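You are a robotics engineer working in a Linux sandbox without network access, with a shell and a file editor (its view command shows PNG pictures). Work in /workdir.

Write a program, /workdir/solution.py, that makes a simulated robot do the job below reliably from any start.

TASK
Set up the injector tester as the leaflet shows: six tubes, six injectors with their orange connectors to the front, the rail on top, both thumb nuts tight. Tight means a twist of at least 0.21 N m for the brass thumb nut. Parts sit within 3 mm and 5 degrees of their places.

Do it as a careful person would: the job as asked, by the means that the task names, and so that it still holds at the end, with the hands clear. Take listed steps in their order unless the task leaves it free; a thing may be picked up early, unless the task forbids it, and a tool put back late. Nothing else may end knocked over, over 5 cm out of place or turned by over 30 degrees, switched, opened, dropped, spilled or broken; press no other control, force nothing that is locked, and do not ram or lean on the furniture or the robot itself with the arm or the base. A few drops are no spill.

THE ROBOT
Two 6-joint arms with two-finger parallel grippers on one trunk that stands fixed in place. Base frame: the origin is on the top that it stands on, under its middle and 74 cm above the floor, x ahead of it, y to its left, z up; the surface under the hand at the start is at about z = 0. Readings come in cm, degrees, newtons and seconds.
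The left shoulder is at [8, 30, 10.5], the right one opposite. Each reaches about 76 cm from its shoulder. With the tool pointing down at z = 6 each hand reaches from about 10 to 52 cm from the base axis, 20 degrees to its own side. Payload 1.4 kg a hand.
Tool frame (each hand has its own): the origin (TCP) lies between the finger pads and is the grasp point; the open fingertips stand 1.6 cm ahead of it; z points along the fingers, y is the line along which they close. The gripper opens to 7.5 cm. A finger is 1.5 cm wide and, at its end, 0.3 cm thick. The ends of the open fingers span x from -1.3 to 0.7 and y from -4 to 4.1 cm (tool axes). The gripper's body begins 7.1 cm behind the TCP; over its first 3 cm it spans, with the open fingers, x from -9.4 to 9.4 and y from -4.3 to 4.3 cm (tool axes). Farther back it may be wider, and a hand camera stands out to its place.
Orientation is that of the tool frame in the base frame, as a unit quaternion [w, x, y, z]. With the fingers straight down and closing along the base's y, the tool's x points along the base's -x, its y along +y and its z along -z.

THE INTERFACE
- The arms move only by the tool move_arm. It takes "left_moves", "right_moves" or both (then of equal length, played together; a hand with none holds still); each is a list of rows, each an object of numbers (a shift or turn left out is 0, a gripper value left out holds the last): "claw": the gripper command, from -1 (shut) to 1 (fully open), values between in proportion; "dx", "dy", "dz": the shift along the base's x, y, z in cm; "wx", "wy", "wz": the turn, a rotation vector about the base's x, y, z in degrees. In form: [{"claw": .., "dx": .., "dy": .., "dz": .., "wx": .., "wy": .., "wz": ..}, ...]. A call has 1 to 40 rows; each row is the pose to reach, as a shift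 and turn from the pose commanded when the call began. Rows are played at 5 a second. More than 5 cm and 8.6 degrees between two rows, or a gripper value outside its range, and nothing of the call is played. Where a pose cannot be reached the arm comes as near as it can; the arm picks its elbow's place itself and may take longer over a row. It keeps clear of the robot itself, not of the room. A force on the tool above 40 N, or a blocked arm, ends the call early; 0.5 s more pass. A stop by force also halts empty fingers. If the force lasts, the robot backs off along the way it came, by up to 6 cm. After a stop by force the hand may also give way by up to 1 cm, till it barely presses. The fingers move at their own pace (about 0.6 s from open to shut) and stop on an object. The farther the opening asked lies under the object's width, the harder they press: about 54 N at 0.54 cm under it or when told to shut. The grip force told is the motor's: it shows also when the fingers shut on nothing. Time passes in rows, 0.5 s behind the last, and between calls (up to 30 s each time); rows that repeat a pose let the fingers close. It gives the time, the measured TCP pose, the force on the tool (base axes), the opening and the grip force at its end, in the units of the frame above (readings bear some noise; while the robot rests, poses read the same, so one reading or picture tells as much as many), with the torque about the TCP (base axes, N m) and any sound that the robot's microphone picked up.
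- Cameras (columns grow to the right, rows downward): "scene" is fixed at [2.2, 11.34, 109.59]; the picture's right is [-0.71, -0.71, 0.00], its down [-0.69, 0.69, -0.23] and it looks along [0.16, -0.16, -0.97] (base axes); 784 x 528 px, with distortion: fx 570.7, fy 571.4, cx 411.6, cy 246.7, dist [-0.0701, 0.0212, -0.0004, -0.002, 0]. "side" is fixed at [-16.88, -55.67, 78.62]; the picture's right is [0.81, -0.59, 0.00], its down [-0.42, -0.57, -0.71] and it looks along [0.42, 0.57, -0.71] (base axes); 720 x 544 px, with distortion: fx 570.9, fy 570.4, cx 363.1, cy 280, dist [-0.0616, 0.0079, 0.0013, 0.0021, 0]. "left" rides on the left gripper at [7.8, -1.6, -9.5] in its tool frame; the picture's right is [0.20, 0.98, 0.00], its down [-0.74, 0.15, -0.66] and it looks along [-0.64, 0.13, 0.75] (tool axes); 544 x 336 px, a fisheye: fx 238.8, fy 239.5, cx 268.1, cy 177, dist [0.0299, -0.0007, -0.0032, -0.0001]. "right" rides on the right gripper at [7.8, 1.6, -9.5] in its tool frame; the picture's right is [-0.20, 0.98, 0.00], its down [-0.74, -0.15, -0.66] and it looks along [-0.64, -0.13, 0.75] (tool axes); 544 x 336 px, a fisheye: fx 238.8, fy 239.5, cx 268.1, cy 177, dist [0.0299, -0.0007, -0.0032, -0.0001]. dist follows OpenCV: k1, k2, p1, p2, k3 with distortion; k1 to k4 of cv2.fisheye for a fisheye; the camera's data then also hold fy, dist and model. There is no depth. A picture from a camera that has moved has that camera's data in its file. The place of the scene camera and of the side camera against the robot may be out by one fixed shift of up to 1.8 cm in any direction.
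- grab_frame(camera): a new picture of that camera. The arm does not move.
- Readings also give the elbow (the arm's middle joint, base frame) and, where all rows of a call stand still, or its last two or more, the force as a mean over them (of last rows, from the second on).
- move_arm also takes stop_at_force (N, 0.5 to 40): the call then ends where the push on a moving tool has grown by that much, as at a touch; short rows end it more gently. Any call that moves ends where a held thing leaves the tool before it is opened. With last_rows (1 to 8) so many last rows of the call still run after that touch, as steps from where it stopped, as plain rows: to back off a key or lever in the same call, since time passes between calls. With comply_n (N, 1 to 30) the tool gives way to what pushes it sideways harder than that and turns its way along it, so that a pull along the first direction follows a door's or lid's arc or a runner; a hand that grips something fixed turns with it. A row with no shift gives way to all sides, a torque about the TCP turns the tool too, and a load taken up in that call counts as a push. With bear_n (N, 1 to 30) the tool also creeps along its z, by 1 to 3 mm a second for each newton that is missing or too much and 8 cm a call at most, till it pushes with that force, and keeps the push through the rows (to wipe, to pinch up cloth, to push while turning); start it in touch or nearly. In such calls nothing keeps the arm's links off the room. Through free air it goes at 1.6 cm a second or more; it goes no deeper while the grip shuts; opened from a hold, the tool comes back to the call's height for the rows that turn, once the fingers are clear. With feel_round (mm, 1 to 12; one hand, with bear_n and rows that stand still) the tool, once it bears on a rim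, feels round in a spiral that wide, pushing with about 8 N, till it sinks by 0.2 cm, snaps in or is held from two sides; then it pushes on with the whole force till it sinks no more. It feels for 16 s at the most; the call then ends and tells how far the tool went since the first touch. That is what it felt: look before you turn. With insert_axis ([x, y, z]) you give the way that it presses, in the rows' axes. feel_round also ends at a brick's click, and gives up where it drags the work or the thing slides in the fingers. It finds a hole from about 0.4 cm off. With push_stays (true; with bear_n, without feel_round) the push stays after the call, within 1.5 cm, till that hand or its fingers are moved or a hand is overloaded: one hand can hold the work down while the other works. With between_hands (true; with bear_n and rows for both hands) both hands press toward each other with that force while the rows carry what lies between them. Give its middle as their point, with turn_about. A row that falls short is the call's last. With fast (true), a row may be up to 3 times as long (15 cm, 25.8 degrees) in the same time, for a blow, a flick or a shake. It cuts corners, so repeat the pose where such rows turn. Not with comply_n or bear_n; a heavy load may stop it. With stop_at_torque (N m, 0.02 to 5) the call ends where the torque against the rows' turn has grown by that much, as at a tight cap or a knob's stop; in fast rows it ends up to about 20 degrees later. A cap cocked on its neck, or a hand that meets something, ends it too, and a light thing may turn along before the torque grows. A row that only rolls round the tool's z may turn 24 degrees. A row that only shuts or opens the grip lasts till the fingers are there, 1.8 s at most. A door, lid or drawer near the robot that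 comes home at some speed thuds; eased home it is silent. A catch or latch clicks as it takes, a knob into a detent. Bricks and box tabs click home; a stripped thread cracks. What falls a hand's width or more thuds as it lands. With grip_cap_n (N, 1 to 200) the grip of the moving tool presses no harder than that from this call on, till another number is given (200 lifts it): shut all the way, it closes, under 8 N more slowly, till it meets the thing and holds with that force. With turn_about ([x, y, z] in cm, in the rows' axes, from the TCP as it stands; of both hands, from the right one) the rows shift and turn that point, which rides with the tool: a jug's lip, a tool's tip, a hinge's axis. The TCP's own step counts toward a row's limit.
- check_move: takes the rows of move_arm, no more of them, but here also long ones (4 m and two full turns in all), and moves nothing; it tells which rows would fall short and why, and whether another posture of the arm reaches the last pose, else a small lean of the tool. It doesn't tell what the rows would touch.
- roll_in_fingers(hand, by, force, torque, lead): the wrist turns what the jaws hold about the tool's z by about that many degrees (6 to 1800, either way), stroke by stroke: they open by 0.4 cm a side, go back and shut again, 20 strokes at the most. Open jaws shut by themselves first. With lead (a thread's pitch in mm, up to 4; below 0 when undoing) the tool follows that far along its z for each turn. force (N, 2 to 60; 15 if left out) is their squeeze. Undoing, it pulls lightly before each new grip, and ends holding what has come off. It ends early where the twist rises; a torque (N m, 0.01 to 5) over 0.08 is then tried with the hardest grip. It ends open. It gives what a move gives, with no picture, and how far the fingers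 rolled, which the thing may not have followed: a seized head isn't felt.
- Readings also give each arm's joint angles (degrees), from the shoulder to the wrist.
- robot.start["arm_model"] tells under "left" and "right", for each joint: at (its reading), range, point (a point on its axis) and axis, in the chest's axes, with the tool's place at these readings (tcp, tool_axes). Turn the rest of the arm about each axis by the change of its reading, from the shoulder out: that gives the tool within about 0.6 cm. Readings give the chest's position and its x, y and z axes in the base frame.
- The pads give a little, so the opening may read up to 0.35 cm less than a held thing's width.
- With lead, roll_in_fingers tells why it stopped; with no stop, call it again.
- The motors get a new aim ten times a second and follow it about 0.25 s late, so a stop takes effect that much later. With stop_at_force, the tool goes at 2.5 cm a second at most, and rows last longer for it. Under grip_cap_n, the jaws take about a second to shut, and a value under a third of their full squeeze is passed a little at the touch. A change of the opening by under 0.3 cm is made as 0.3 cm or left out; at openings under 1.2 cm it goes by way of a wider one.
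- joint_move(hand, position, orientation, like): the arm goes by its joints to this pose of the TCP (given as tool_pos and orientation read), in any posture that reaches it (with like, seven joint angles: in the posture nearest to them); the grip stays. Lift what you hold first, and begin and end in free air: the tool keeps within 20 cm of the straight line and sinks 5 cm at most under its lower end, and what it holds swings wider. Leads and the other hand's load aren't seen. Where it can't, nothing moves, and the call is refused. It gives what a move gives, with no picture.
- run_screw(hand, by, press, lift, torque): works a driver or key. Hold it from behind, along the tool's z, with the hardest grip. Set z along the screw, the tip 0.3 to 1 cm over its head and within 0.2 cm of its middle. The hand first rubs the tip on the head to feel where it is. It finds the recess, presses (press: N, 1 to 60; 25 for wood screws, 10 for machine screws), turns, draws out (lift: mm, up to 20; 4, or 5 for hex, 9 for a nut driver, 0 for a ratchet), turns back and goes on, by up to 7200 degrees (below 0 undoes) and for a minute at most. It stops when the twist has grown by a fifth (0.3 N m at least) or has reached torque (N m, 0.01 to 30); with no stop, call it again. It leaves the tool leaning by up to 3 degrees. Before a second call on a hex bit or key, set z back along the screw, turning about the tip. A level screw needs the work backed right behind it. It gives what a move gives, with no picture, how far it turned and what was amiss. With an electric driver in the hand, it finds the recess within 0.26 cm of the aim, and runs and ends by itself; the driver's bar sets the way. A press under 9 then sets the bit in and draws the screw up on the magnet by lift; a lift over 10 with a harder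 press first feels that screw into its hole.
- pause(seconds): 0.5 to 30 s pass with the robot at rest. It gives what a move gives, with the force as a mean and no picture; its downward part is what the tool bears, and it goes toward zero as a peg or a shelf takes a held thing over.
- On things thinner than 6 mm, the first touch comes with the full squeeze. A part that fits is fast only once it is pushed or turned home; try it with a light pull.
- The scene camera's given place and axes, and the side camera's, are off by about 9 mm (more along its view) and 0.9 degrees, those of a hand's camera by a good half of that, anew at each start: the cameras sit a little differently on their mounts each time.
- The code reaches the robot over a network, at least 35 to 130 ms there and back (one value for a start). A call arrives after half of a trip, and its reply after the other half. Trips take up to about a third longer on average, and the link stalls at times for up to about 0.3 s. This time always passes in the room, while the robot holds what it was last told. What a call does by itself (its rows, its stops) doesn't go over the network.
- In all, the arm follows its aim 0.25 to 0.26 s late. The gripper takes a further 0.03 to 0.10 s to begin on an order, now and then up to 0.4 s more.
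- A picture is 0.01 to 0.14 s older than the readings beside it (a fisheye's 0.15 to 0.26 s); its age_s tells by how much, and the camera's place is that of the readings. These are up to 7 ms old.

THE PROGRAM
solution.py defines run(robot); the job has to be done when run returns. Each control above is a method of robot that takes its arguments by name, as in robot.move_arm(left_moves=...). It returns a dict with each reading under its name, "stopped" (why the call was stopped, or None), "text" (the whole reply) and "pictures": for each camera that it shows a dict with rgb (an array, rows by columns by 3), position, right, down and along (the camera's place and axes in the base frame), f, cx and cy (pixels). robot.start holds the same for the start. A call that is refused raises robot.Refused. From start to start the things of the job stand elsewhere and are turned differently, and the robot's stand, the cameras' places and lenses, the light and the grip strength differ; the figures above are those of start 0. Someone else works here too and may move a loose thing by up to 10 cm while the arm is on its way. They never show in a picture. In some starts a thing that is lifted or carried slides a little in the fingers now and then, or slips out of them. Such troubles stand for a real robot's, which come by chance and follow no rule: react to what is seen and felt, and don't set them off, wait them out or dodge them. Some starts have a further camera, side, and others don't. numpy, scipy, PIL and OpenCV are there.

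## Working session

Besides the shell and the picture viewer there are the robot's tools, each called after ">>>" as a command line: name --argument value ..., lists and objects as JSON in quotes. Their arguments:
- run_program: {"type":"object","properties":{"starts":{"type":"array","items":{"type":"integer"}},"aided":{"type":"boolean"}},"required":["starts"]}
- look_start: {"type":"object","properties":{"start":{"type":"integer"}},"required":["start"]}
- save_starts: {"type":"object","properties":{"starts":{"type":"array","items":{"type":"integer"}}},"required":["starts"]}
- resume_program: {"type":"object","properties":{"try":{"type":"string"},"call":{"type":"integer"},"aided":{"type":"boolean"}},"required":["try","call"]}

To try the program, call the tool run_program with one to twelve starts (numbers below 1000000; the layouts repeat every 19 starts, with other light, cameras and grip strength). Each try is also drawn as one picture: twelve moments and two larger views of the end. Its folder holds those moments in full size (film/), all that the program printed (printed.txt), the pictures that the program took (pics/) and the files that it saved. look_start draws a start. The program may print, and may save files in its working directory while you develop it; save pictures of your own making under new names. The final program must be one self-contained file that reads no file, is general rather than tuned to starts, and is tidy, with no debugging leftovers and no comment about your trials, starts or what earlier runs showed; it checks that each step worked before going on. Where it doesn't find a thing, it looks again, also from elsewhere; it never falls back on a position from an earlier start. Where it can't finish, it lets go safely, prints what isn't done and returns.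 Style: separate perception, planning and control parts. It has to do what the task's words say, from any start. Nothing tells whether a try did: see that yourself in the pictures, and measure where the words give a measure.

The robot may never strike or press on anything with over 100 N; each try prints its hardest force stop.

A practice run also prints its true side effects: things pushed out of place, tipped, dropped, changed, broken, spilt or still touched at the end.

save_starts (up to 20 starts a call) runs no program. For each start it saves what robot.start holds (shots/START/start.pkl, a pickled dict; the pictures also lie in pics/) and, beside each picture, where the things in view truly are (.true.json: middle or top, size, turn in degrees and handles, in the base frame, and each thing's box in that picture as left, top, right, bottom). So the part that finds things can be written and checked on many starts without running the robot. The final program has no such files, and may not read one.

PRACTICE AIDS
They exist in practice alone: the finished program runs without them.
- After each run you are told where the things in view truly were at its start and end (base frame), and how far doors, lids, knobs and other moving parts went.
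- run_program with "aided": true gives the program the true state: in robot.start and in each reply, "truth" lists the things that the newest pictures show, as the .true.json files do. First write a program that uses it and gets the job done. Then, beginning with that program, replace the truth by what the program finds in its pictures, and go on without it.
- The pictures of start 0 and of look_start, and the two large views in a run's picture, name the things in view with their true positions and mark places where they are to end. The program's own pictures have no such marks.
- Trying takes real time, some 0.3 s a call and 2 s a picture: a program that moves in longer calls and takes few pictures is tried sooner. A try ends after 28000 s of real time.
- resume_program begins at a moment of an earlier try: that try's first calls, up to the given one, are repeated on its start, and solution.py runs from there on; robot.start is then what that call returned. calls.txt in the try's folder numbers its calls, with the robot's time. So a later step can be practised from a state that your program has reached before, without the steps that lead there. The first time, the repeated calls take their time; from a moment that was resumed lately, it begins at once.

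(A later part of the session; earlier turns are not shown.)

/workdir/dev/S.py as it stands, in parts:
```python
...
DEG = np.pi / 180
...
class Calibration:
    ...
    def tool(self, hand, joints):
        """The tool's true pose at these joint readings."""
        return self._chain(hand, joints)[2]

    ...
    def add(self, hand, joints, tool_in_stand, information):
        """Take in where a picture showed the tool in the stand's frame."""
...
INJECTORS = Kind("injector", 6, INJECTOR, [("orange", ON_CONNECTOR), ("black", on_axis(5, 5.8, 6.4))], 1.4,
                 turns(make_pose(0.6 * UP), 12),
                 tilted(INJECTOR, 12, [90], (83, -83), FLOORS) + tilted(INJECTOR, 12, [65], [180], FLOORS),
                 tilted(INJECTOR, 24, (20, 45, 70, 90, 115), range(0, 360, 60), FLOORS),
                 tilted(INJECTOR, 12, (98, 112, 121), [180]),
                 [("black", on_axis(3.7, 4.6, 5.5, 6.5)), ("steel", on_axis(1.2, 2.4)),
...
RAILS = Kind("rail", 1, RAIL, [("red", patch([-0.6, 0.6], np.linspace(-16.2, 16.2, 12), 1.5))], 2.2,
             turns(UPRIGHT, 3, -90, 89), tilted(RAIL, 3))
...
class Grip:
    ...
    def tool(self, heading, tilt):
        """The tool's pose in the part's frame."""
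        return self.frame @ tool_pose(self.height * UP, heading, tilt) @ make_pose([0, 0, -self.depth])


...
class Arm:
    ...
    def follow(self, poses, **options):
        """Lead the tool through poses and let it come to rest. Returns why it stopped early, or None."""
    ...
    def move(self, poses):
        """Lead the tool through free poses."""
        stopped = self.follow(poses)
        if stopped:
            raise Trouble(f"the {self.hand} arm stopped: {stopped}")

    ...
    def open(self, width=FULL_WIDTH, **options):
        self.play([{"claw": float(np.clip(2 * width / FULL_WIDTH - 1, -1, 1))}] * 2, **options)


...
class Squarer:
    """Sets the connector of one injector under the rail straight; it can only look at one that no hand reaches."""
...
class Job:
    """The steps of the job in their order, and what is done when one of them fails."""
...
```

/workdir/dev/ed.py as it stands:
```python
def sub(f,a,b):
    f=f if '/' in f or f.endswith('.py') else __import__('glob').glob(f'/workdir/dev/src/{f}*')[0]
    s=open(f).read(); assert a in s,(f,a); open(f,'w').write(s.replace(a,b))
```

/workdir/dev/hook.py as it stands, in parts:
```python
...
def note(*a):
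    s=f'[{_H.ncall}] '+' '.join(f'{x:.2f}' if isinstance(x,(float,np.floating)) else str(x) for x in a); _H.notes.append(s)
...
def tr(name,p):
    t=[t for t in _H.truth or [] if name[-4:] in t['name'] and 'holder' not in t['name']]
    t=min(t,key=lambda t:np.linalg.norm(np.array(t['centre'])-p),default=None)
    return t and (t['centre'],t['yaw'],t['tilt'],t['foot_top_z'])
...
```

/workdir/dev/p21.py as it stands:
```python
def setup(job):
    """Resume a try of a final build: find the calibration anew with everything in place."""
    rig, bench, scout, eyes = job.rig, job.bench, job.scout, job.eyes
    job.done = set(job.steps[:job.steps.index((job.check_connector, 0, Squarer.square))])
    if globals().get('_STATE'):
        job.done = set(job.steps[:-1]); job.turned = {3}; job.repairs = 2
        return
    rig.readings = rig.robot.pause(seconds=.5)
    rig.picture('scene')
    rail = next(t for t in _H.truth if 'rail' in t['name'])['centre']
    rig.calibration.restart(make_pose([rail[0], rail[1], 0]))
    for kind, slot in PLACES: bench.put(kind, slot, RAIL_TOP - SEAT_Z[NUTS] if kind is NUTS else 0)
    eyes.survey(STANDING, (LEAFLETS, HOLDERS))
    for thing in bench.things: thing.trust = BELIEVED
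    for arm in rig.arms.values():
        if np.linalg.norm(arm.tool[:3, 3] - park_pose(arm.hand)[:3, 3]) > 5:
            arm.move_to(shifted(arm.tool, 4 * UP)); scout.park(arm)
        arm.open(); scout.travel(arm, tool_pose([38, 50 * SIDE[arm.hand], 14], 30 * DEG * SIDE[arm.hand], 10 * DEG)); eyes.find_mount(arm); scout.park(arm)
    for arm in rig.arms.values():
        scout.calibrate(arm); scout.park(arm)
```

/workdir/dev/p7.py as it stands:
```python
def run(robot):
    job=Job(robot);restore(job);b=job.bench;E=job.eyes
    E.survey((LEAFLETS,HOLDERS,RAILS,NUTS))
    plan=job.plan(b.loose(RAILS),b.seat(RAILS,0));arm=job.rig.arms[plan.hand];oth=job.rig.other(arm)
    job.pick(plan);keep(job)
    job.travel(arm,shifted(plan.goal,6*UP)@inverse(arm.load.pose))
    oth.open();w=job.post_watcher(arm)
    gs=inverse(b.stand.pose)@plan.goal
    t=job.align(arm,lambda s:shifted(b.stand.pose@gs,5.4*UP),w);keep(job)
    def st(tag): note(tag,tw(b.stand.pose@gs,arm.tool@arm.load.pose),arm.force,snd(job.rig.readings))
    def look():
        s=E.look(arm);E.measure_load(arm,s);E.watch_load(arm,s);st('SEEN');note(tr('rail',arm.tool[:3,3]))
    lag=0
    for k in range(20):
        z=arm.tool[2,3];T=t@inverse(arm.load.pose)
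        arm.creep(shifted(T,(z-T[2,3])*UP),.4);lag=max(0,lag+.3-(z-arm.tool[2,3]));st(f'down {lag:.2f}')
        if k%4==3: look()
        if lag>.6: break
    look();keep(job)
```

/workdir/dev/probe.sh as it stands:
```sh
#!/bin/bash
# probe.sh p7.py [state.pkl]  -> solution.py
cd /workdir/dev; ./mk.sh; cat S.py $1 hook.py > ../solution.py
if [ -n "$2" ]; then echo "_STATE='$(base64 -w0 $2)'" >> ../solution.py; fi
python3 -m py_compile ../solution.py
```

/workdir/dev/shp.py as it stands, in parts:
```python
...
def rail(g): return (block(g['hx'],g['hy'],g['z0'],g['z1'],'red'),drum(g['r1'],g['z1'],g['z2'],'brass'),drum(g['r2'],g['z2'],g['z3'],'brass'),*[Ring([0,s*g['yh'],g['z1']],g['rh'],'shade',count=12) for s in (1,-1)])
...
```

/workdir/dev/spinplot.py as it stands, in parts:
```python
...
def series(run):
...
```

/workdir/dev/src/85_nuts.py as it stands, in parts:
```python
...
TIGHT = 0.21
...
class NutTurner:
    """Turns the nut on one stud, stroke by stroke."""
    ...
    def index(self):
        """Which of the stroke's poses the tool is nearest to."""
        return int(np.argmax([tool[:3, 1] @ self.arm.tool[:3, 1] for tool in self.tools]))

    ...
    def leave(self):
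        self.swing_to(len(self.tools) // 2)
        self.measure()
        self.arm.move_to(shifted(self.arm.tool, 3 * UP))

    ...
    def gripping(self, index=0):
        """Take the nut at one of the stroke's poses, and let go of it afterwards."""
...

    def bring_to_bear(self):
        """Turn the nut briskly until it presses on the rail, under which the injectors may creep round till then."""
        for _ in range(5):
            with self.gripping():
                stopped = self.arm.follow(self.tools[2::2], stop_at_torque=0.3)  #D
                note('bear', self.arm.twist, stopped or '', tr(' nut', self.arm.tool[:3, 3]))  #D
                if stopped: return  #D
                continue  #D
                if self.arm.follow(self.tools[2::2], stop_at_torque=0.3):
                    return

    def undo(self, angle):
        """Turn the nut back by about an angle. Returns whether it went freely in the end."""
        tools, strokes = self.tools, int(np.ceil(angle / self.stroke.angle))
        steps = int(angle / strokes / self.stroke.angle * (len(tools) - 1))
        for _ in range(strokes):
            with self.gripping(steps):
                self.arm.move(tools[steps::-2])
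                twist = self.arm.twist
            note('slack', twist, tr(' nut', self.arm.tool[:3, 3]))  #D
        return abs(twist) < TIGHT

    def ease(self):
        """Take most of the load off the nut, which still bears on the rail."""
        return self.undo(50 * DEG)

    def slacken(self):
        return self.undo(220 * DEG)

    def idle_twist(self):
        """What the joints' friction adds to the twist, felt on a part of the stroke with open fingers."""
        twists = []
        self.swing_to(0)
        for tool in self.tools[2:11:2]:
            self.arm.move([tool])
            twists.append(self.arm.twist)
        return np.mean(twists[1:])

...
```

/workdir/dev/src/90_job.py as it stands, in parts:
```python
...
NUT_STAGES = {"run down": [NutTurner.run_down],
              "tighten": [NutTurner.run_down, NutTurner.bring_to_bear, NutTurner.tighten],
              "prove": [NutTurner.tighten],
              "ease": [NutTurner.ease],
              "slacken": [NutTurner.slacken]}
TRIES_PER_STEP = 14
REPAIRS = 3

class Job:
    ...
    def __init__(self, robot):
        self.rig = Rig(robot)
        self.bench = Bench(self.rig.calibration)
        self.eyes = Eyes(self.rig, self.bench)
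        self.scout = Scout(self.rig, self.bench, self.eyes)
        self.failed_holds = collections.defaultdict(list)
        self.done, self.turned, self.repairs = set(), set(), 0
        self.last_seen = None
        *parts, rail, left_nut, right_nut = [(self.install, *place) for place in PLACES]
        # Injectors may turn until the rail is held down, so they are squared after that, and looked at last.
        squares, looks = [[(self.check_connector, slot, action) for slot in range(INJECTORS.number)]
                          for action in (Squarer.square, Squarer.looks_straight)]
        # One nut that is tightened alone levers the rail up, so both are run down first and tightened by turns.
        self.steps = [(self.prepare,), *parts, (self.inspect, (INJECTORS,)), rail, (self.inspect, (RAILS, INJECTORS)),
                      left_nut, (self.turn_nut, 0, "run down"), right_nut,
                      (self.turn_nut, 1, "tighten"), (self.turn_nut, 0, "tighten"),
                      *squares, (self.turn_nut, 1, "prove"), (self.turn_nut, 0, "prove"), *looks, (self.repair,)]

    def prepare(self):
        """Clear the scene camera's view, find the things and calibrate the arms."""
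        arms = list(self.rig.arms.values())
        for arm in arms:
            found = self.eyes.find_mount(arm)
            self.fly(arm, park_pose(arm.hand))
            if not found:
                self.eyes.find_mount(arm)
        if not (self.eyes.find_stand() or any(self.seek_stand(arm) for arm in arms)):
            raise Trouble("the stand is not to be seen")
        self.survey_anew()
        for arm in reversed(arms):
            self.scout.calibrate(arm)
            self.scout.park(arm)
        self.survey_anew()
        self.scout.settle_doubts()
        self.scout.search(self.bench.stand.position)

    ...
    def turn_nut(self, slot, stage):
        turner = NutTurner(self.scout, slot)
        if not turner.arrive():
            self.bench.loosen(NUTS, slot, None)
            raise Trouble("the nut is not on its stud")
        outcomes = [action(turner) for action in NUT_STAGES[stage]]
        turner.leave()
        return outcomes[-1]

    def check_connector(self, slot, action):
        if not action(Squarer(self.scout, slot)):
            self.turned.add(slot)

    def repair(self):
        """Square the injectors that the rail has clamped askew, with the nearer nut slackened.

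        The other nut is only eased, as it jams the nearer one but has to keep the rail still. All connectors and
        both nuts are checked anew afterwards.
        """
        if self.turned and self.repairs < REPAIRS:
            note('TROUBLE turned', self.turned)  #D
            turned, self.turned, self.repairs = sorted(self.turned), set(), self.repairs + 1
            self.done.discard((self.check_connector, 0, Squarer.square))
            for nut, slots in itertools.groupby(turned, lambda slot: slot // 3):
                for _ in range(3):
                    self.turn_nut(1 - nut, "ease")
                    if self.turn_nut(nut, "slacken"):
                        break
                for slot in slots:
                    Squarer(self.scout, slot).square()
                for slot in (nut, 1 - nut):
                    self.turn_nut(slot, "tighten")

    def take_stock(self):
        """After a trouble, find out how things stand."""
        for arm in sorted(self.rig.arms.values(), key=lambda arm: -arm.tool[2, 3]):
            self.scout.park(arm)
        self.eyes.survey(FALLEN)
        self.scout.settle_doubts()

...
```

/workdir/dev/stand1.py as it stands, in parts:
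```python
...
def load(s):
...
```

View /workdir/v/a.png

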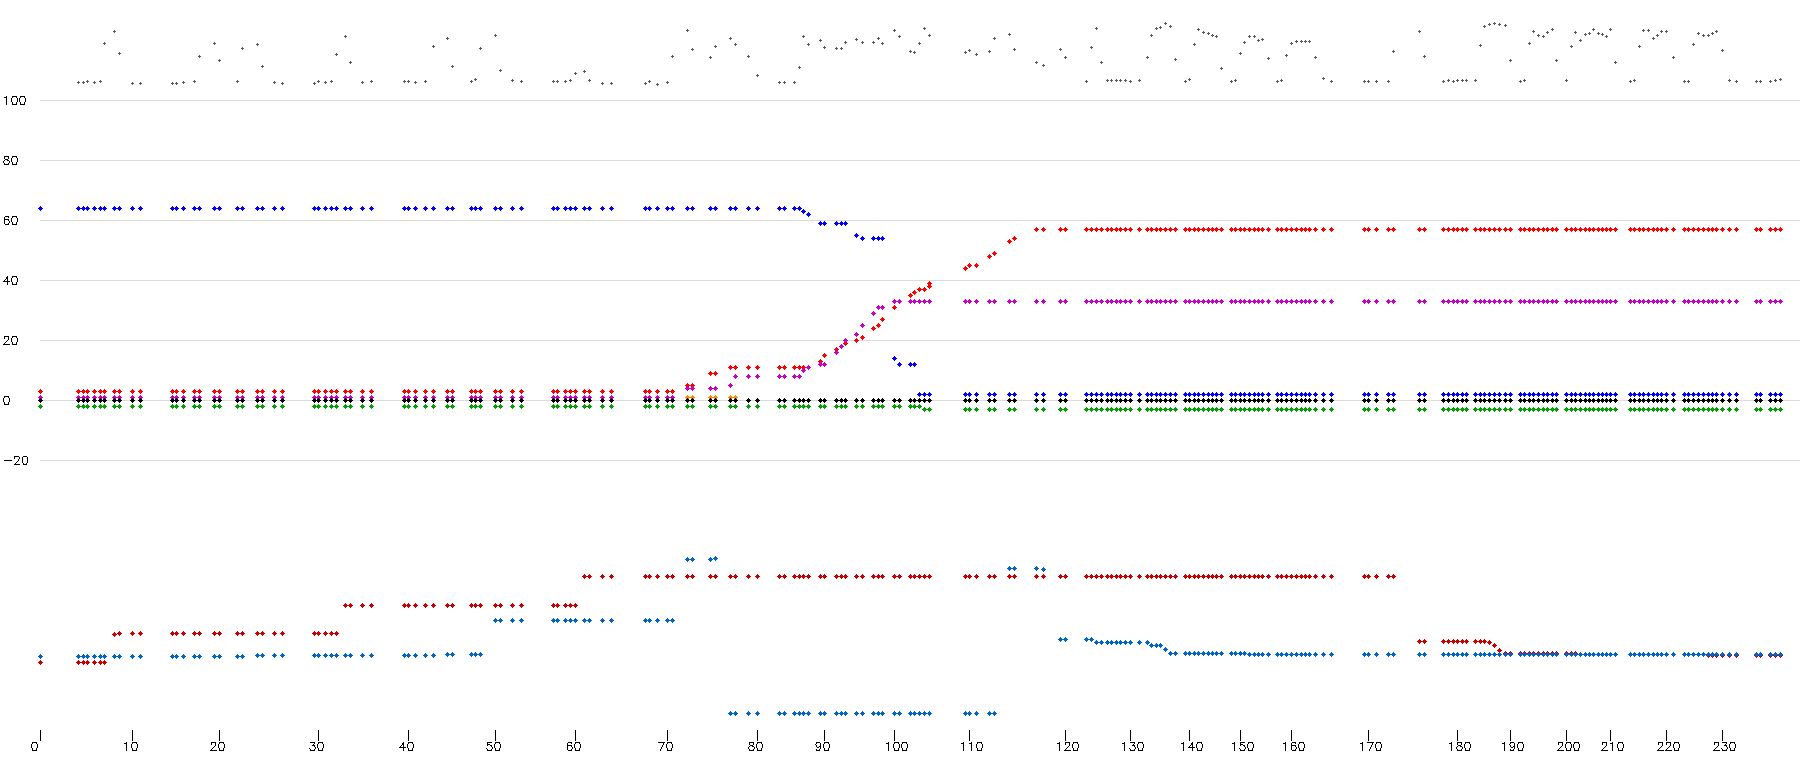

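```bash
cd /workdir; cd dev; cat spinev.py; for r in 038 040; do python3 spinev.py $r; done | cut -c1-220 | head -70
```

```text
import glob,sys,re,numpy as np
from spinplot import series
for f in sorted(glob.glob(f'/workdir/runs/{sys.argv[1]}*/log.pkl')):
    run=f.split('/')[-2];R=series(run);N=open(f[:-7]+'notes.txt').read().split('\n')
    marks=[(int(m[1]),m[2][:4]) for l in N if (m:=re.match(r'\[(\d+)\] (SHUT|turn|twists|slack|== PLAN brass)',l))]
    out=[]
    for k in range(6):
        I=np.where(~np.isnan(R[:,5+k]))[0]
        if not len(I): continue
        y=R[I,5+k];d=np.diff(y);run_=[]
        for j in np.where(d!=0)[0]:
            if run_ and I[j+1]-run_[-1][1]<40 and np.sign(d[j])==np.sign(run_[-1][2]): run_[-1][1]=I[j+1];run_[-1][2]+=d[j];run_[-1][3]+=1
            else: run_.append([I[j],I[j+1],d[j],1])
        for a,b,s,n in run_:
            if abs(s)>=4 and (n>1 or b-a>3): out.append(f's{k}:{a}-{b}:{s:+.0f}({next((m for c,m in marks if c>=b),"")})')
    tw=[c for c,m in marks if m=='twis']
    print(run,'first twist',tw[:1],*out,flush=True)
040_start1010 first twist [791] s3:528-543:+4(SHUT)
040_start1011 first twist [820] s0:851-889:-4(twis) s3:516-532:-6(SHUT)
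040_start1014 first twist [866] s3:510-521:-5(SHUT)
040_start1016 first twist [818]
040_start1020 first twist [850]
040_start1021 first twist [839]
040_start1025 first twist [937]
040_start1088 first twist [803]
040_start1103 first twist [862] s4:591-603:+4(turn)
040_start1150 first twist [860]
```

```bash
cd /workdir/dev; ls ../runs | tr '\n' ' ' | cut -c1-3000; echo; ls ../runs/040_start1011 ../runs/038_start1103; python3 spinplot.py 040_start1011 500 1100
```

```text
002_start0 003_start0 003_start19 003_start38 004_start0 005_start1 006_start1 006_start7 007_start10 008_start10 008_start12 009_start10 010_start10 011_start10 012_start10 013_start10 014_start10 015_start10 015_start12 015_start9 016_start0 016_start1 016_start10 016_start11 016_start2 016_start3 016_start4 016_start5 016_start6 016_start7 016_start8 016_start9 017_start0 018_start13 018_start14 018_start18 018_start3 019_start0 019_start1 019_start11 019_start15 019_start17 019_start2 019_start4 019_start6 019_start8 019_start9 020_start0 020_start1 020_start10 020_start11 020_start12 020_start2 020_start4 020_start5 020_start6 020_start7 020_start8 020_start9 021_start22 021_start24 021_start28 021_start30 021_start31 021_start32 021_start33 021_start34 021_start35 021_start36 021_start37 021_start57 022_start39 022_start40 022_start41 022_start42 022_start44 022_start45 022_start46 022_start47 022_start49 022_start51 022_start52 022_start56 023_start41 024_start58 024_start59 024_start60 024_start61 024_start62 024_start63 024_start66 024_start69 024_start70 024_start71 024_start73 024_start75 025_start76 025_start77 025_start78 025_start79 025_start80 025_start83 025_start84 025_start85 025_start87 025_start90 025_start91 025_start93 026_start87 027_start100 027_start101 027_start102 027_start103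 027_start104 027_start105 027_start106 027_start107 027_start108 027_start109 027_start112 027_start113 028_start209 028_start210 028_start211 028_start212 028_start213 028_start214 028_start218 028_start223 028_start224 028_start225 028_start226 028_start227 037_start1016 037_start1059 037_start1070 037_start1139 038_start1002 038_start1004 038_start1042 038_start1063 038_start1065 038_start1070 038_start1089 038_start1094 038_start1103 038_start1104 038_start1121 038_start225 039_start1103 040_start1010 040_start1011 040_start1014 040_start1016 040_start1020 040_start1021 040_start1025 040_start1088 040_start1103 040_start1150 041_start400 041_start401 041_start402 041_start403 041_start404 041_start405 041_start406 041_start407 041_start408 041_start409 041_start410 041_start411 042_start408 043_start408 044_start408 045_start408 046_start408 047_start408 

../runs/038_start1103:
calls.txt
film.png
fits.pkl
notes.txt
o0008_survey.jpg
o0045_survey.jpg
o0049_around.jpg
o0051_around.jpg
o0052_survey.jpg
o0065_sure.jpg
o0073_pick.jpg
o0078_load.jpg
o0081_load.jpg
o0084_load.jpg
o0099_load.jpg
o0102_placed.jpg
o0106_pick.jpg
o0111_load.jpg
o0114_load.jpg
o0117_load.jpg
o0132_load.jpg
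o0135_placed.jpg
o0138_pick.jpg
o0146_load.jpg
o0148_load.jpg
o0151_load.jpg
o0167_load.jpg
o0170_placed.jpg
o0173_pick.jpg
o0181_load.jpg
o0184_load.jpg
o0186_load.jpg
o0200_load.jpg
o0203_placed.jpg
o0206_pick.jpg
o0211_load.jpg
o0213_load.jpg
o0215_load.jpg
o0218_load.jpg
o0232_load.jpg
o0235_placed.jpg
o0239_pick.jpg
o0244_load.jpg
o0246_load.jpg
o0250_load.jpg
o0265_load.jpg
o0268_placed.jpg
o0275_pick.jpg
o0283_load.jpg
o0286_load.jpg
o0288_load.jpg
o0299_load.jpg
o0302_placed.jpg
o0305_pick.jpg
o0310_load.jpg
o0313_load.jpg
o0316_load.jpg
o0322_load.jpg
o0327_load.jpg
o0328_watch.jpg
o0331_load.jpg
o0332_watch.jpg
o0343_load.jpg
o0344_watch.jpg
o0347_placed.jpg
o0353_pick.jpg
o0358_load.jpg
o0361_load.jpg
o0364_load.jpg
o0375_load.jpg
o0378_placed.jpg
o0382_pick.jpg
o0387_load.jpg
o0390_load.jpg
o0403_load.jpg
o0406_placed.jpg
o0409_pick.jpg
o0414_load.jpg
o0416_load.jpg
o0419_load.jpg
o0430_load.jpg
o0433_placed.jpg
o0436_pick.jpg
o0443_load.jpg
o0446_load.jpg
o0451_load.jpg
o0461_load.jpg
o0464_placed.jpg
o0469_inspect.jpg
o0475_inspect.jpg
o0482_pick.jpg
o0485_survey.jpg
o0491_sure.jpg
o0495_around.jpg
o0502_pick.jpg
o0510_load.jpg
o0514_load.jpg
o0515_watch.jpg
o0518_load.jpg
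o0519_watch.jpg
o0534_load.jpg
o0535_watch.jpg
o0538_placed.jpg
o0542_inspect.jpg
o0549_inspect.jpg
o0557_pick.jpg
o0566_load.jpg
o0568_load.jpg
o0570_load.jpg
o0579_load.jpg
o0582_placed.jpg
o0678_pick.jpg
o0685_load.jpg
o0689_survey.jpg
o0693_around.jpg
o0698_sure.jpg
o0703_pick.jpg
o0708_load.jpg
o0710_load.jpg
o0713_load.jpg
o0722_load.jpg
o0732_sure.jpg
o0736_pick.jpg
o0746_load.jpg
o0749_load.jpg
o0752_load.jpg
o0760_load.jpg
o0763_placed.jpg
o0835_nut.jpg
o0939_nut.jpg
o1058_nut.jpg
printed.txt
solution.py
state0000.pkl
state0065.pkl
state0102.pkl
state0135.pkl
state0170.pkl
state0203.pkl
state0235.pkl
state0268.pkl
state0302.pkl
state0347.pkl
state0378.pkl
state0406.pkl
state0433.pkl
state0464.pkl
state0475.pkl
state0482.pkl
state0538.pkl
state0549.pkl
state0582.pkl
state0671.pkl
state0686.pkl
state0732.pkl
state0763.pkl
state0940.pkl
state0963.pkl
state0982.pkl
state0985.pkl
state0988.pkl
state0991.pkl
state0999.pkl
state1002.pkl
state1059.pkl

../runs/040_start1011:
calls.txt
film
film.png
fits.pkl
log.pkl
notes.txt
o0008_survey.jpg
o0044_survey.jpg
o0050_pick.jpg
o0058_load.jpg
o0060_load.jpg
o0063_load.jpg
o0078_load.jpg
o0081_placed.jpg
o0088_pick.jpg
o0096_load.jpg
o0099_load.jpg
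o0101_load.jpg
o0117_load.jpg
o0120_placed.jpg
o0123_pick.jpg
o0130_load.jpg
o0132_load.jpg
o0146_load.jpg
o0149_placed.jpg
o0156_pick.jpg
o0166_load.jpg
o0168_load.jpg
o0170_load.jpg
o0185_load.jpg
o0188_placed.jpg
o0194_pick.jpg
o0201_load.jpg
o0203_load.jpg
o0206_load.jpg
o0220_load.jpg
o0223_placed.jpg
o0226_pick.jpg
o0231_load.jpg
o0233_load.jpg
o0236_load.jpg
o0251_load.jpg
o0254_placed.jpg
o0260_pick.jpg
o0267_load.jpg
o0270_load.jpg
o0272_load.jpg
o0274_load.jpg
o0285_load.jpg
o0288_placed.jpg
o0291_pick.jpg
o0298_load.jpg
o0301_load.jpg
o0304_load.jpg
o0315_load.jpg
o0318_placed.jpg
o0322_pick.jpg
o0327_load.jpg
o0330_load.jpg
o0334_load.jpg
o0345_load.jpg
o0348_placed.jpg
o0351_pick.jpg
o0357_load.jpg
o0360_load.jpg
o0362_load.jpg
o0372_load.jpg
o0375_placed.jpg
o0379_pick.jpg
o0384_load.jpg
o0387_load.jpg
o0390_load.jpg
o0402_load.jpg
o0405_placed.jpg
o0409_pick.jpg
o0417_load.jpg
o0420_load.jpg
o0423_load.jpg
o0434_load.jpg
o0437_placed.jpg
o0443_inspect.jpg
o0449_pick.jpg
o0456_load.jpg
o0460_load.jpg
o0461_watch.jpg
o0466_load.jpg
o0467_watch.jpg
o0470_load.jpg
o0471_watch.jpg
o0486_load.jpg
o0487_watch.jpg
o0490_placed.jpg
o0494_inspect.jpg
o0591_pick.jpg
o0598_load.jpg
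o0600_load.jpg
o0604_load.jpg
o0613_load.jpg
o0616_placed.jpg
o0698_pick.jpg
o0705_load.jpg
o0707_load.jpg
o0711_load.jpg
o0721_load.jpg
o0724_placed.jpg
o0865_nut.jpg
o0941_nut.jpg
o1046_nut.jpg
o1077_nut.jpg
pics
printed.txt
solution.py
state0000.pkl
state0044.pkl
state0081.pkl
state0120.pkl
state0149.pkl
state0188.pkl
state0223.pkl
state0254.pkl
state0288.pkl
state0318.pkl
state0348.pkl
state0375.pkl
state0405.pkl
state0437.pkl
state0443.pkl
state0490.pkl
state0494.pkl
state0507.pkl
state0534.pkl
state0549.pkl
state0559.pkl
state0569.pkl
state0587.pkl
state0616.pkl
state0692.pkl
state0724.pkl
state0866.pkl
state0942.pkl
state0955.pkl
state0967.pkl
state0985.pkl
state0996.pkl
state1005.pkl
state1022.pkl
state1047.pkl
```

View /workdir/v/a.png

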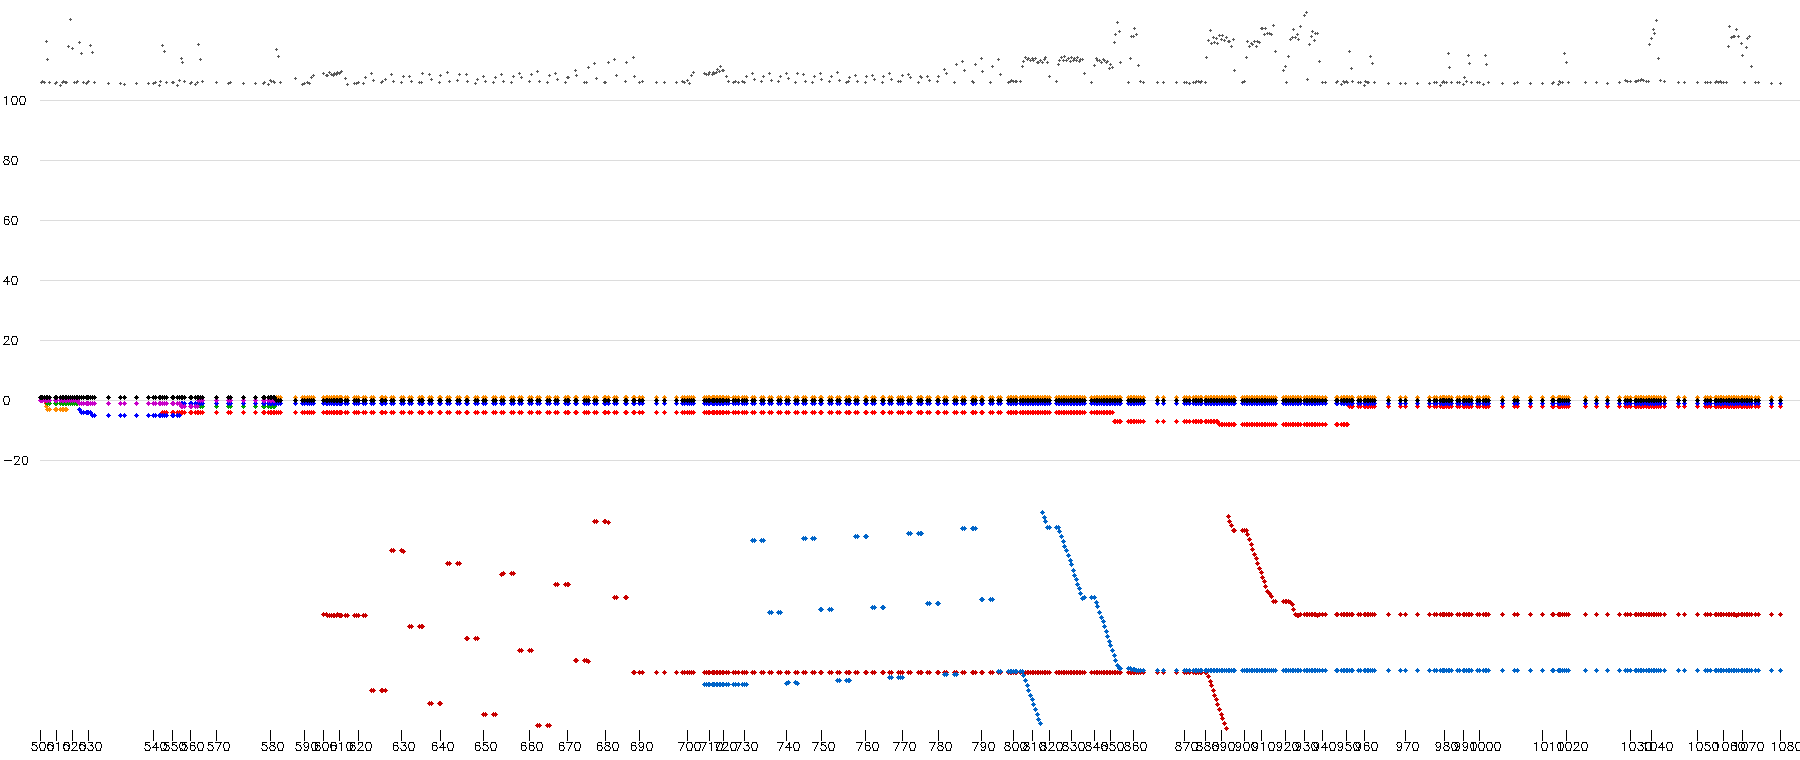

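```bash
cd /workdir/dev; python3 - <<'E'
import pickle,numpy as np
from spinplot import series
np.set_printoptions(linewidth=200,suppress=True,precision=1)
for run in ('042_start408','043_start408','044_start408'):
    try:
        L=pickle.load(open(f'/workdir/runs/{run}/log.pkl','rb'))
    except Exception as e: print(run,e); continue
    R=series(run);print(run,len(L))
    last=None
    for (name,kw,r,dt),row in zip(L,R):
        T=r.get('truth') or []
        z=[(t['centre'][1],t['centre'][2]) for t in T if 'nut' in t['name']]
        key=tuple(np.nan_to_num(row[5:11]//4))
        if key!=last: print(int(row[0]),row[1],row[5:],z)
        last=key
E
sed -n 745,830p ../runs/041_start408/calls.txt | cut -c1-150 | head -90
```

```text
042_start408 [Errno 2] No such file or directory: '/workdir/runs/042_start408/log.pkl'
043_start408 [Errno 2] No such file or directory: '/workdir/runs/043_start408/log.pkl'
044_start408 8
0 1820.7 [  3.   1.  -2.  64.   1.   0. -70. -60.] [(9.8, 19.5), (40.2, 19.5)]
745 1448.4 s move_arm
746 1449.4 s move_arm
747 1451.0 s move_arm
748 1454.8 s move_arm
749 1456.0 s move_arm
750 1456.1 s grab_frame
751 1461.3 s move_arm
752 1462.3 s move_arm
753 1463.5 s move_arm
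754 1464.5 s move_arm
755 1465.5 s move_arm
756 1466.9 s move_arm
757 1469.1 s move_arm
758 1470.8 s move_arm
759 1471.8 s move_arm
760 1473.0 s move_arm
761 1474.2 s move_arm
762 1475.2 s move_arm
763 1476.4 s move_arm
764 1477.6 s move_arm
765 1478.6 s move_arm
766 1479.6 s move_arm
767 1480.8 s move_arm
768 1482.0 s move_arm
769 1483.0 s move_arm
770 1484.0 s move_arm
771 1485.2 s move_arm
772 1486.2 s move_arm
773 1487.4 s move_arm
774 1489.0 s move_arm
775 1494.0 s move_arm
776 1495.2 s move_arm
777 1496.4 s move_arm
778 1497.4 s move_arm
779 1498.6 s move_arm
780 1499.6 s move_arm
781 1500.8 s move_arm
782 1502.0 s move_arm
783 1503.1 s move_arm
784 1504.3 s move_arm
785 1505.3 s move_arm
786 1506.5 s move_arm
787 1507.7 s move_arm
788 1508.9 s move_arm
789 1510.1 s move_arm
790 1511.3 s move_arm
791 1512.4 s move_arm
792 1513.4 s move_arm
793 1514.6 s move_arm
794 1519.7 s move_arm
795 1520.7 s move_arm
796 1521.9 s move_arm
797 1523.0 s move_arm
798 1524.3 s move_arm
799 1525.5 s move_arm
800 1526.7 s move_arm
801 1528.0 s move_arm
802 1529.2 s move_arm
803 1530.4 s move_arm
804 1531.6 s move_arm
805 1532.8 s move_arm
806 1536.0 s move_arm
807 1537.0 s move_arm
808 1538.2 s move_arm
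809 1539.2 s move_arm
810 1540.4 s move_arm
811 1541.6 s move_arm
812 1542.7 s move_arm
813 1543.7 s move_arm
814 1545.1 s move_arm
815 1547.3 s move_arm
816 1548.3 s move_arm
817 1549.3 s move_arm
818 1550.5 s move_arm
819 1551.5 s move_arm
820 1552.7 s move_arm
821 1553.9 s move_arm
822 1555.1 s move_arm
823 1557.4 s move_arm
824 1557.5 s grab_frame
825 1559.3 s move_arm
826 1566.5 s move_arm
827 1567.5 s move_arm
828 1567.5 s grab_frame
829 1569.2 s move_arm
830 1572.2 s move_arm
```

```bash
cd /workdir/dev; cat ed.py; grep -h "SPIN" ../runs/040_*/notes.txt ../runs/047_*/notes.txt ../runs/045_*/notes.txt | head -5; python3 - <<'E'
import glob,re,numpy as np
E=[]
for f in glob.glob('/workdir/runs/04[057]_*/notes.txt'):
    for l in open(f):
        m=re.match(r'\[\d+\] SPIN (\d) (\S+) (\S+) true (\S+)',l)
        if m and abs(float(m[4]))<10: E.append((int(m[1]),float(m[2])-float(m[4]),float(m[3])))
E=np.array(E);print(len(E),E[:,1].mean(),E[:,1].std(),np.sort(E[:,1])[[0,1,2,3,-4,-3,-2,-1]])
E
grep -n "def measure_turn" -A22 src/75_eyes.py
```

```text
def sub(f,a,b):
    f=f if '/' in f or f.endswith('.py') else __import__('glob').glob(f'/workdir/dev/src/{f}*')[0]
    s=open(f).read(); assert a in s,(f,a); open(f,'w').write(s.replace(a,b))
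[481] SPIN 0 -0.79 0.71 true 0.00
[488] SPIN 0 0.02 0.74 true 0.00
[496] SPIN 1 0.64 0.75 true 0.00
[503] SPIN 1 -0.27 0.74 true 0.00
[506] SPIN 2 1.79 0.68 true 0.00
360 -0.1475 0.997138893144893 [-2.87 -2.62 -2.53 -2.53  2.42  2.5   2.79  3.05]
196:    def measure_turn(self, arm, slot):
197-        """How far the connector of a placed injector is turned away from the front, by a hand's picture."""
198-        sight, injector = self.look(arm), self.bench.part(INJECTORS, slot)
199-        cov = spread(0.05, np.array([0.5, 0.5, 10]))
200-        front, *aside = [self.locate(sight, Body(INJECTOR, injector.pose @ make_pose(rotation=rot_z(guess))), cov,
201-                                     (INJECTORS, slot)) for guess in DEG * np.array([0, -25, 25, -50, 50, -75, 75])]
202-        match = best_match(aside) if best_match(aside).quality > front.quality + 0.05 else front
203-        note('SPIN', slot, tw(injector.pose, match.pose)[5], match.quality, 'true', (tr('injector', injector.position + [-.7, 0, 3.4]) or [0, 0])[1] + 90, np.array([[m.quality, tw(injector.pose, m.pose)[5]] for m in (front, *aside)]).round(2).tolist())  #D
204-        return twist_between(injector.pose, match.pose)[5]
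205-
206-    def check_part(self, sight, kind, slot, spin_deg, least=0.55):
207-        """Look for a part at its seat. Returns the match, and whether it shows the part in place."""
208-        expected = self.bench.part(kind, slot)
209-        turn = 4 if kind is INJECTORS else 0.01
210-        tilt = min(0.7, 7 / kind.size)
211-        snug = spread(0.07, np.array([tilt, 0.7, turn]))
212-        doubts = [(expected, spread(np.array([0.2, 0.2, 0.6]), np.array([4 * tilt, 3, 3 * turn])))]
213-        if kind is TUBES:
214-            doubts.append((Body(TUBE, expected.pose @ END_FOR_END), snug))
215-        match = self.locate(sight, expected, snug, (kind, slot))
216-        other = best_match(self.locate(sight, body, cov, (kind, slot)) for body, cov in doubts)
217-        if other.quality > match.quality + 0.08:
218-            match = other
```

```bash
cd /workdir/dev; python3 - <<'E'
from ed import sub
s=open('src/85_nuts.py').read()
a=s.index('    def bring_to_bear(self):');b=s.index('    def idle_twist(self):')
new='''    def bring_to_bear(self):
        """Turn the nut briskly until it resists early in a stroke, where the wrist's strain adds little."""
        for _ in range(8):
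            with self.gripping():
                stopped = self.arm.follow(self.tools[2::2], stop_at_torque=0.3)
                note('bear', self.arm.twist, bool(stopped), self.index, tr(' nut', self.arm.tool[:3, 3]))  #D
                if stopped and self.index < 10:
                    return

    def undo(self, angle):
        """Turn the nut back by about an angle. Returns whether it has gone along in the end."""
        tools, strokes = self.tools, int(np.ceil(angle / self.stroke.angle))
        steps = int(angle / strokes / self.stroke.angle * (len(tools) - 1))
        for _ in range(strokes):
            with self.gripping(steps):
                self.arm.move(tools[steps::-2])
                twist = self.arm.twist
            note('slack', twist, tr(' nut', self.arm.tool[:3, 3]))  #D
        return abs(twist) < 1.5 * TIGHT

    def ease(self):
        """Take most of the load off the nut, which still bears on the rail."""
        return self.undo(50 * DEG)

    def slacken(self):
        return self.undo(100 * DEG)

'''
open('src/85_nuts.py','w').write(s[:a]+new+s[b:])
sub('90','''              "tighten": [NutTurner.run_down, NutTurner.bring_to_bear, NutTurner.tighten],
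              "prove": [NutTurner.tighten],
''','''              "bear": [NutTurner.run_down, NutTurner.bring_to_bear],
              "tighten": [NutTurner.run_down, NutTurner.bring_to_bear, NutTurner.tighten],
              "prove": [NutTurner.tighten],
''')
sub('90','''        self.last_seen = None
        *parts''','''        self.last_seen = self.raised_end = None
        *parts''')
s=open('src/90_job.py').read()
a=s.index('        # Injectors may turn until');b=s.index('    def prepare(self):')
new='''        squares, looks = [[(self.check_connector, slot, action) for slot in range(INJECTORS.number)]
                          for action in (Squarer.square, Squarer.looks_straight)]
        # Injectors may creep round under a loose rail, and cannot be turned under a tight one. So they are squared
        # while one nut bears and levers the rail's far end up against the other, which is run down beforehand.
        self.steps = [(self.prepare,), *parts, (self.inspect, (INJECTORS,)), rail, (self.inspect, (RAILS, INJECTORS)),
                      left_nut, (self.turn_nut, 0, "run down"), right_nut, (self.turn_nut, 1, "bear"),
                      *squares, (self.repair, "squared"),
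                      (self.turn_nut, 0, "tighten"), (self.turn_nut, 1, "tighten"), (self.turn_nut, 0, "prove"),
                      *looks, (self.repair, "tightened")]

'''
s=s[:a]+new+s[b:]
a=s.index('        outcomes = [action(turner)');b=s.index('    def take_stock(self):')
new='''        outcomes = [action(turner) for action in NUT_STAGES[stage]]
        self.raised_end = 1 - slot if stage == "bear" else None
        turner.leave()
        return outcomes[-1]

    def raise_end(self, slot):
        """Slacken a nut and let the other one follow; the other one is eased first if it jams this one."""
        for _ in range(2):
            for _ in range(4):
                if self.turn_nut(slot, "slacken"):
                    break
                self.turn_nut(1 - slot, "ease")
            self.turn_nut(1 - slot, "bear")

    def check_connector(self, slot, action):
        self.turned.discard(slot)
        if not action(Squarer(self.scout, slot)):
            self.turned.add(slot)

    def repair(self, _stage):
        """Lift the rail off the injectors that it clamps askew, and open the steps from the squaring on again."""
        if self.turned and self.repairs < REPAIRS:
            note('TROUBLE turned', self.turned)  #D
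            self.repairs += 1
            self.done.discard((self.check_connector, 0, Squarer.square))
            if (end := int(max(self.turned) > 3)) != self.raised_end:
                self.raise_end(end)

'''
s=s[:a]+new+s[b:]
s=s.replace('REPAIRS = 3','REPAIRS = 4')
open('src/90_job.py','w').write(s)
sub('p21.py',"job.turned = {3}; job.repairs = 2","job.turned = {3}; job.repairs = 0")
E
cat hook.py | head -80; ls ../runs/045_start408/*.pkl | head
```

```text
# ---- dev hook ----
import pickle as _pk, time as _tm, traceback as _tb, os as _os
np.set_printoptions(suppress=True,linewidth=170,precision=2)
class _H: log=[]; notes=[]; npic=0; ncall=0; truth=None; replay=None; out='.'; k=0
def note(*a):
    s=f'[{_H.ncall}] '+' '.join(f'{x:.2f}' if isinstance(x,(float,np.floating)) else str(x) for x in a); _H.notes.append(s)
def tw(a,b):
    t=twist_between(a,b); return np.r_[t[:3],t[3:]/DEG]
def pz(p): return np.r_[p[:3,3],yaw_of(p)/DEG,tilt_of(p)/DEG]
def overlay(tag,pic,bodies,screens=(),sc=2):
    a=cv2.resize((255*np.clip(pic.colours,0,1)).astype(np.uint8)[:,:,::-1],None,fx=sc,fy=sc,interpolation=cv2.INTER_CUBIC)
    o=Outline(pic,bodies,screens,np.eye(4))
    if len(o):
        for p,f,c in zip(o.pixels,*o.edges(2)):
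            cv2.circle(a,tuple(int(v) for v in ((p+.5)*sc-.5)*16),10,(0,255,0) if abs(f)<1.2 and c>.15 else (255,0,255),-1,cv2.LINE_AA,4)
    _H.k+=1
    cv2.imwrite(f'{_H.out}/o{_H.ncall:04d}_{tag}.jpg',a[::-1,::-1] if pic.fisheye else a,[1,85])
class _Proxy:
    def __init__(s,robot): s._r=robot; s.start=robot.start; s.Refused=robot.Refused; s._keep('start',{},robot.start,0)
    def _keep(s,name,kw,r,dt):
        r=dict(r); 
        if r.get('pictures'): r['pictures']={c:{**p,'rgb':cv2.imencode('.png',np.asarray(p['rgb']))[1]} for c,p in r['pictures'].items()}
        if r.get('truth'): _H.truth=r['truth']
        _H.log.append((name,kw,r,dt))
    def __getattr__(s,name):
        f=getattr(s._r,name)
        def g(**kw):
            t=_tm.time(); r=f(**kw); _H.ncall+=1; s._keep(name,kw,r,_tm.time()-t); return r
        return g
def _kinds(): return {k.name:k for k in (LEAFLETS,HOLDERS,RAILS,TUBES,INJECTORS,NUTS)}
def keep(job):
    _pk.dump(dict(cal=job.rig.calibration.__dict__,mounts={h:a.mount for h,a in job.rig.arms.items()},scene=job.eyes.scene_in_stand,placed={(k.name,s):p for (k,s),p in job.bench.placed.items()},bal={c:b.__dict__ for c,b in job.rig.balances.items()},
      done=[i for i,st in enumerate(job.steps) if st in job.done],last=job.last_seen,things=[(t.kind.name,t.pose,t.trust) for t in job.bench.things]),open(f'{_H.out}/state{_H.ncall:04d}.pkl','wb'))
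    open(f'{_H.out}/notes.txt','w').write('\n'.join(_H.notes)+'\n')
def restore(job):
    import base64
    _H.job=job
    if globals().get('_STATE'):
        s=_pk.loads(base64.b64decode(_STATE));K=_kinds();job.rig.calibration.__dict__.update(s['cal']);job.eyes.scene_in_stand=s['scene'];[job.rig.balances[c].__dict__.update(b) for c,b in s.get('bal',{}).items()]
        job.done={job.steps[i] for i in s.get('done',[0])};job.last_seen=s.get('last')
        for h,a in job.rig.arms.items(): a.mount=s['mounts'][h]
        job.bench.placed={(K[k],i):p for (k,i),p in s['placed'].items()};job.bench.things=[Thing(K[t[0]],t[1],t[2] if len(t)>2 else 1) for t in s.get('things',[])]
        if 'left_tool_pos' not in job.rig.readings: job.rig.readings=job.rig.robot.pause(seconds=.5)
    if 'setup' in globals(): setup(job)
def tr(name,p):
    t=[t for t in _H.truth or [] if name[-4:] in t['name'] and 'holder' not in t['name']]
    t=min(t,key=lambda t:np.linalg.norm(np.array(t['centre'])-p),default=None)
    return t and (t['centre'],t['yaw'],t['tilt'],t['foot_top_z'])
def snd(r): return [l for l in r['text'].split('\n') if not l.startswith(('left_','right_','chest','time_s','stopped in'))and 'allow a turn' not in l]
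_run=run
_H.fits=[];_SN={id(globals()[n]):n for n in ('STAND','TUBE','INJECTOR','RAIL','NUT','HOLDER','LEAFLET')}
_gs=gripper_shape
def gripper_shape(h,w):
    s=_gs(h,w);_SN[id(s)]=f'gripper_shape({h!r},{float(w)})';return s
_fo=fit_outline
def fit_outline(picture,bodies,screens,frame,cov):
    m=_fo(picture,bodies,screens,frame,cov)
    if picture.fisheye: _H.fits.append(dict(call=picture.call,pose=picture.pose,gain=picture.colours[100,200]/picture.raw[100,200],bodies=[(_SN.get(id(b.shape)),b.pose) for b in bodies],screens=[(_SN.get(id(b.shape)),b.pose) for b in screens],frame=frame,cov=cov,result=m.pose,q=m.quality))
    return m
_pi=Picture.__init__
def _pinit(s,d): _pi(s,d);s.call=_H.ncall
Picture.__init__=_pinit
def run(robot):
    t=_tm.time()
    try: _run(_Proxy(robot))
    except Exception: note(_tb.format_exc()); print(_tb.format_exc()[-700:])
    finally:
        note('calls',_H.ncall,'real',_tm.time()-t,'in calls',sum(x[3] for x in _H.log))
        open(f'{_H.out}/notes.txt','w').write('\n'.join(_H.notes)+'\n')
        if not _H.replay: _pk.dump(_H.log,open('log.pkl','wb'));_pk.dump(_H.fits,open('fits.pkl','wb'))
        print('\n'.join(n[:80] for n in _H.notes if ('] TROUBLE' in n or 'NOT SEATED' in n) and 'injected' not in n)[-330:],_H.notes[-1])

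../runs/045_start408/fits.pkl
../runs/045_start408/log.pkl
../runs/045_start408/state0047.pkl
../runs/045_start408/state0055.pkl
../runs/045_start408/state0064.pkl
../runs/045_start408/state0072.pkl
../runs/045_start408/state0106.pkl
../runs/045_start408/state0116.pkl
../runs/045_start408/state0126.pkl
../runs/045_start408/state0166.pkl
```

```bash
cd /workdir/dev; python3 - <<'E'
from ed import sub
sub('p21.py',"""    if globals().get('_STATE'):
        job.done = set(job.steps[:-1]); job.turned = {3}; job.repairs = 0
        return
""","""    if globals().get('_STATE'):
        job.done = set(job.steps[:-1]); job.turned = {3}; job.repairs = 0
        return
""")
s=open('p21.py').read()
s+='''

_rep=Job.repair
def _repair(self,stage):
    if stage=='tightened' and not self.turned and not hasattr(self,'forced'):
        self.forced=True; self.turned={5}; note('injected turned 5')
    _rep(self,stage)
Job.repair=_repair
'''
open('p21.py','w').write(s)
E
./probe.sh p21.py ../runs/045_start408/state0047.pkl && echo built
```

```text
built
```

>>> resume_program --try "041_start408" --call 1012 --aided true

```text
start 408: the program ran to its end; ended at 3267 s after 828 calls; force stops 0; side effects: none; picture: runs/048_start408/film.png
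truly, at the start (base frame, cm): measuring tube middle [23.6, 47.7, 5.0], turned 67.0 degrees; fuel injector middle [19.7, -4.9, 4.0], turned -93.0 degrees; measuring tube middle [17.3, 57.4, 5.0], turned -103.0 degrees; fuel injector middle [19.4, -9.9, 4.0], turned -93.0 degrees; measuring tube middle [25.4, 57.7, 5.0], turned -148.0 degrees; fuel injector middle [19.1, -14.9, 4.0], turned -93.0 degrees; measuring tube middle [33.1, 49.9, 5.0], turned -101.0 degrees; fuel injector middle [26.2, -5.3, 4.0], turned -93.0 degrees; measuring tube middle [42.9, 56.5, 5.0], turned -1.0 degrees; fuel injector middle [25.9, -10.3, 4.0], turned -93.0 degrees; measuring tube middle [37.1, 65.2, 5.0], turned -85.0 degrees; fuel injector middle [25.6, -15.2, 4.0], turned -93.0 degrees; red fuel rail middle [46.8, 20.9, 2.1], turned -108.0 degrees; brass thumb nut middle [42.2, 51.4, 1.0], turned -125.0 degrees; brass thumb nut middle [40.2, -2.5, 1.0], turned -78.0 degrees; injector holder middle [23.2, -10.1, 1.1], turned -93.0 degrees
truly, at the end (base frame, cm): measuring tube middle [31.5, 18.1, 7.0], turned -135.0 degrees; fuel injector middle [30.8, 31.9, 13.8], turned -90.0 degrees; measuring tube middle [31.5, 36.5, 7.0], turned -126.0 degrees; fuel injector middle [30.7, 13.6, 13.8], turned -91.0 degrees; measuring tube middle [31.5, 31.9, 7.0], turned 101.0 degrees; fuel injector middle [30.7, 18.1, 13.8], turned -90.0 degrees; measuring tube middle [31.5, 13.5, 7.0], turned -162.0 degrees; fuel injector middle [30.7, 36.5, 13.8], turned -91.0 degrees; measuring tube middle [31.5, 27.3, 7.0], turned -101.0 degrees; fuel injector middle [30.8, 27.3, 13.8], turned -90.0 degrees; measuring tube middle [31.5, 22.7, 7.0], turned -168.0 degrees; fuel injector middle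 [30.8, 22.7, 13.8], turned -89.0 degrees; red fuel rail middle [31.5, 25.0, 18.0], turned -90.0 degrees; brass thumb nut middle [31.5, 9.8, 19.5], turned -39.0 degrees; brass thumb nut middle [31.5, 40.2, 19.5], turned -54.0 degrees
All steps are carried out.
[0] TROUBLE turned {3}
[257] TROUBLE turned {5}
[567] TROUBLE turned {4} [828] calls 828 real 2028.82 in calls 1833.76
```

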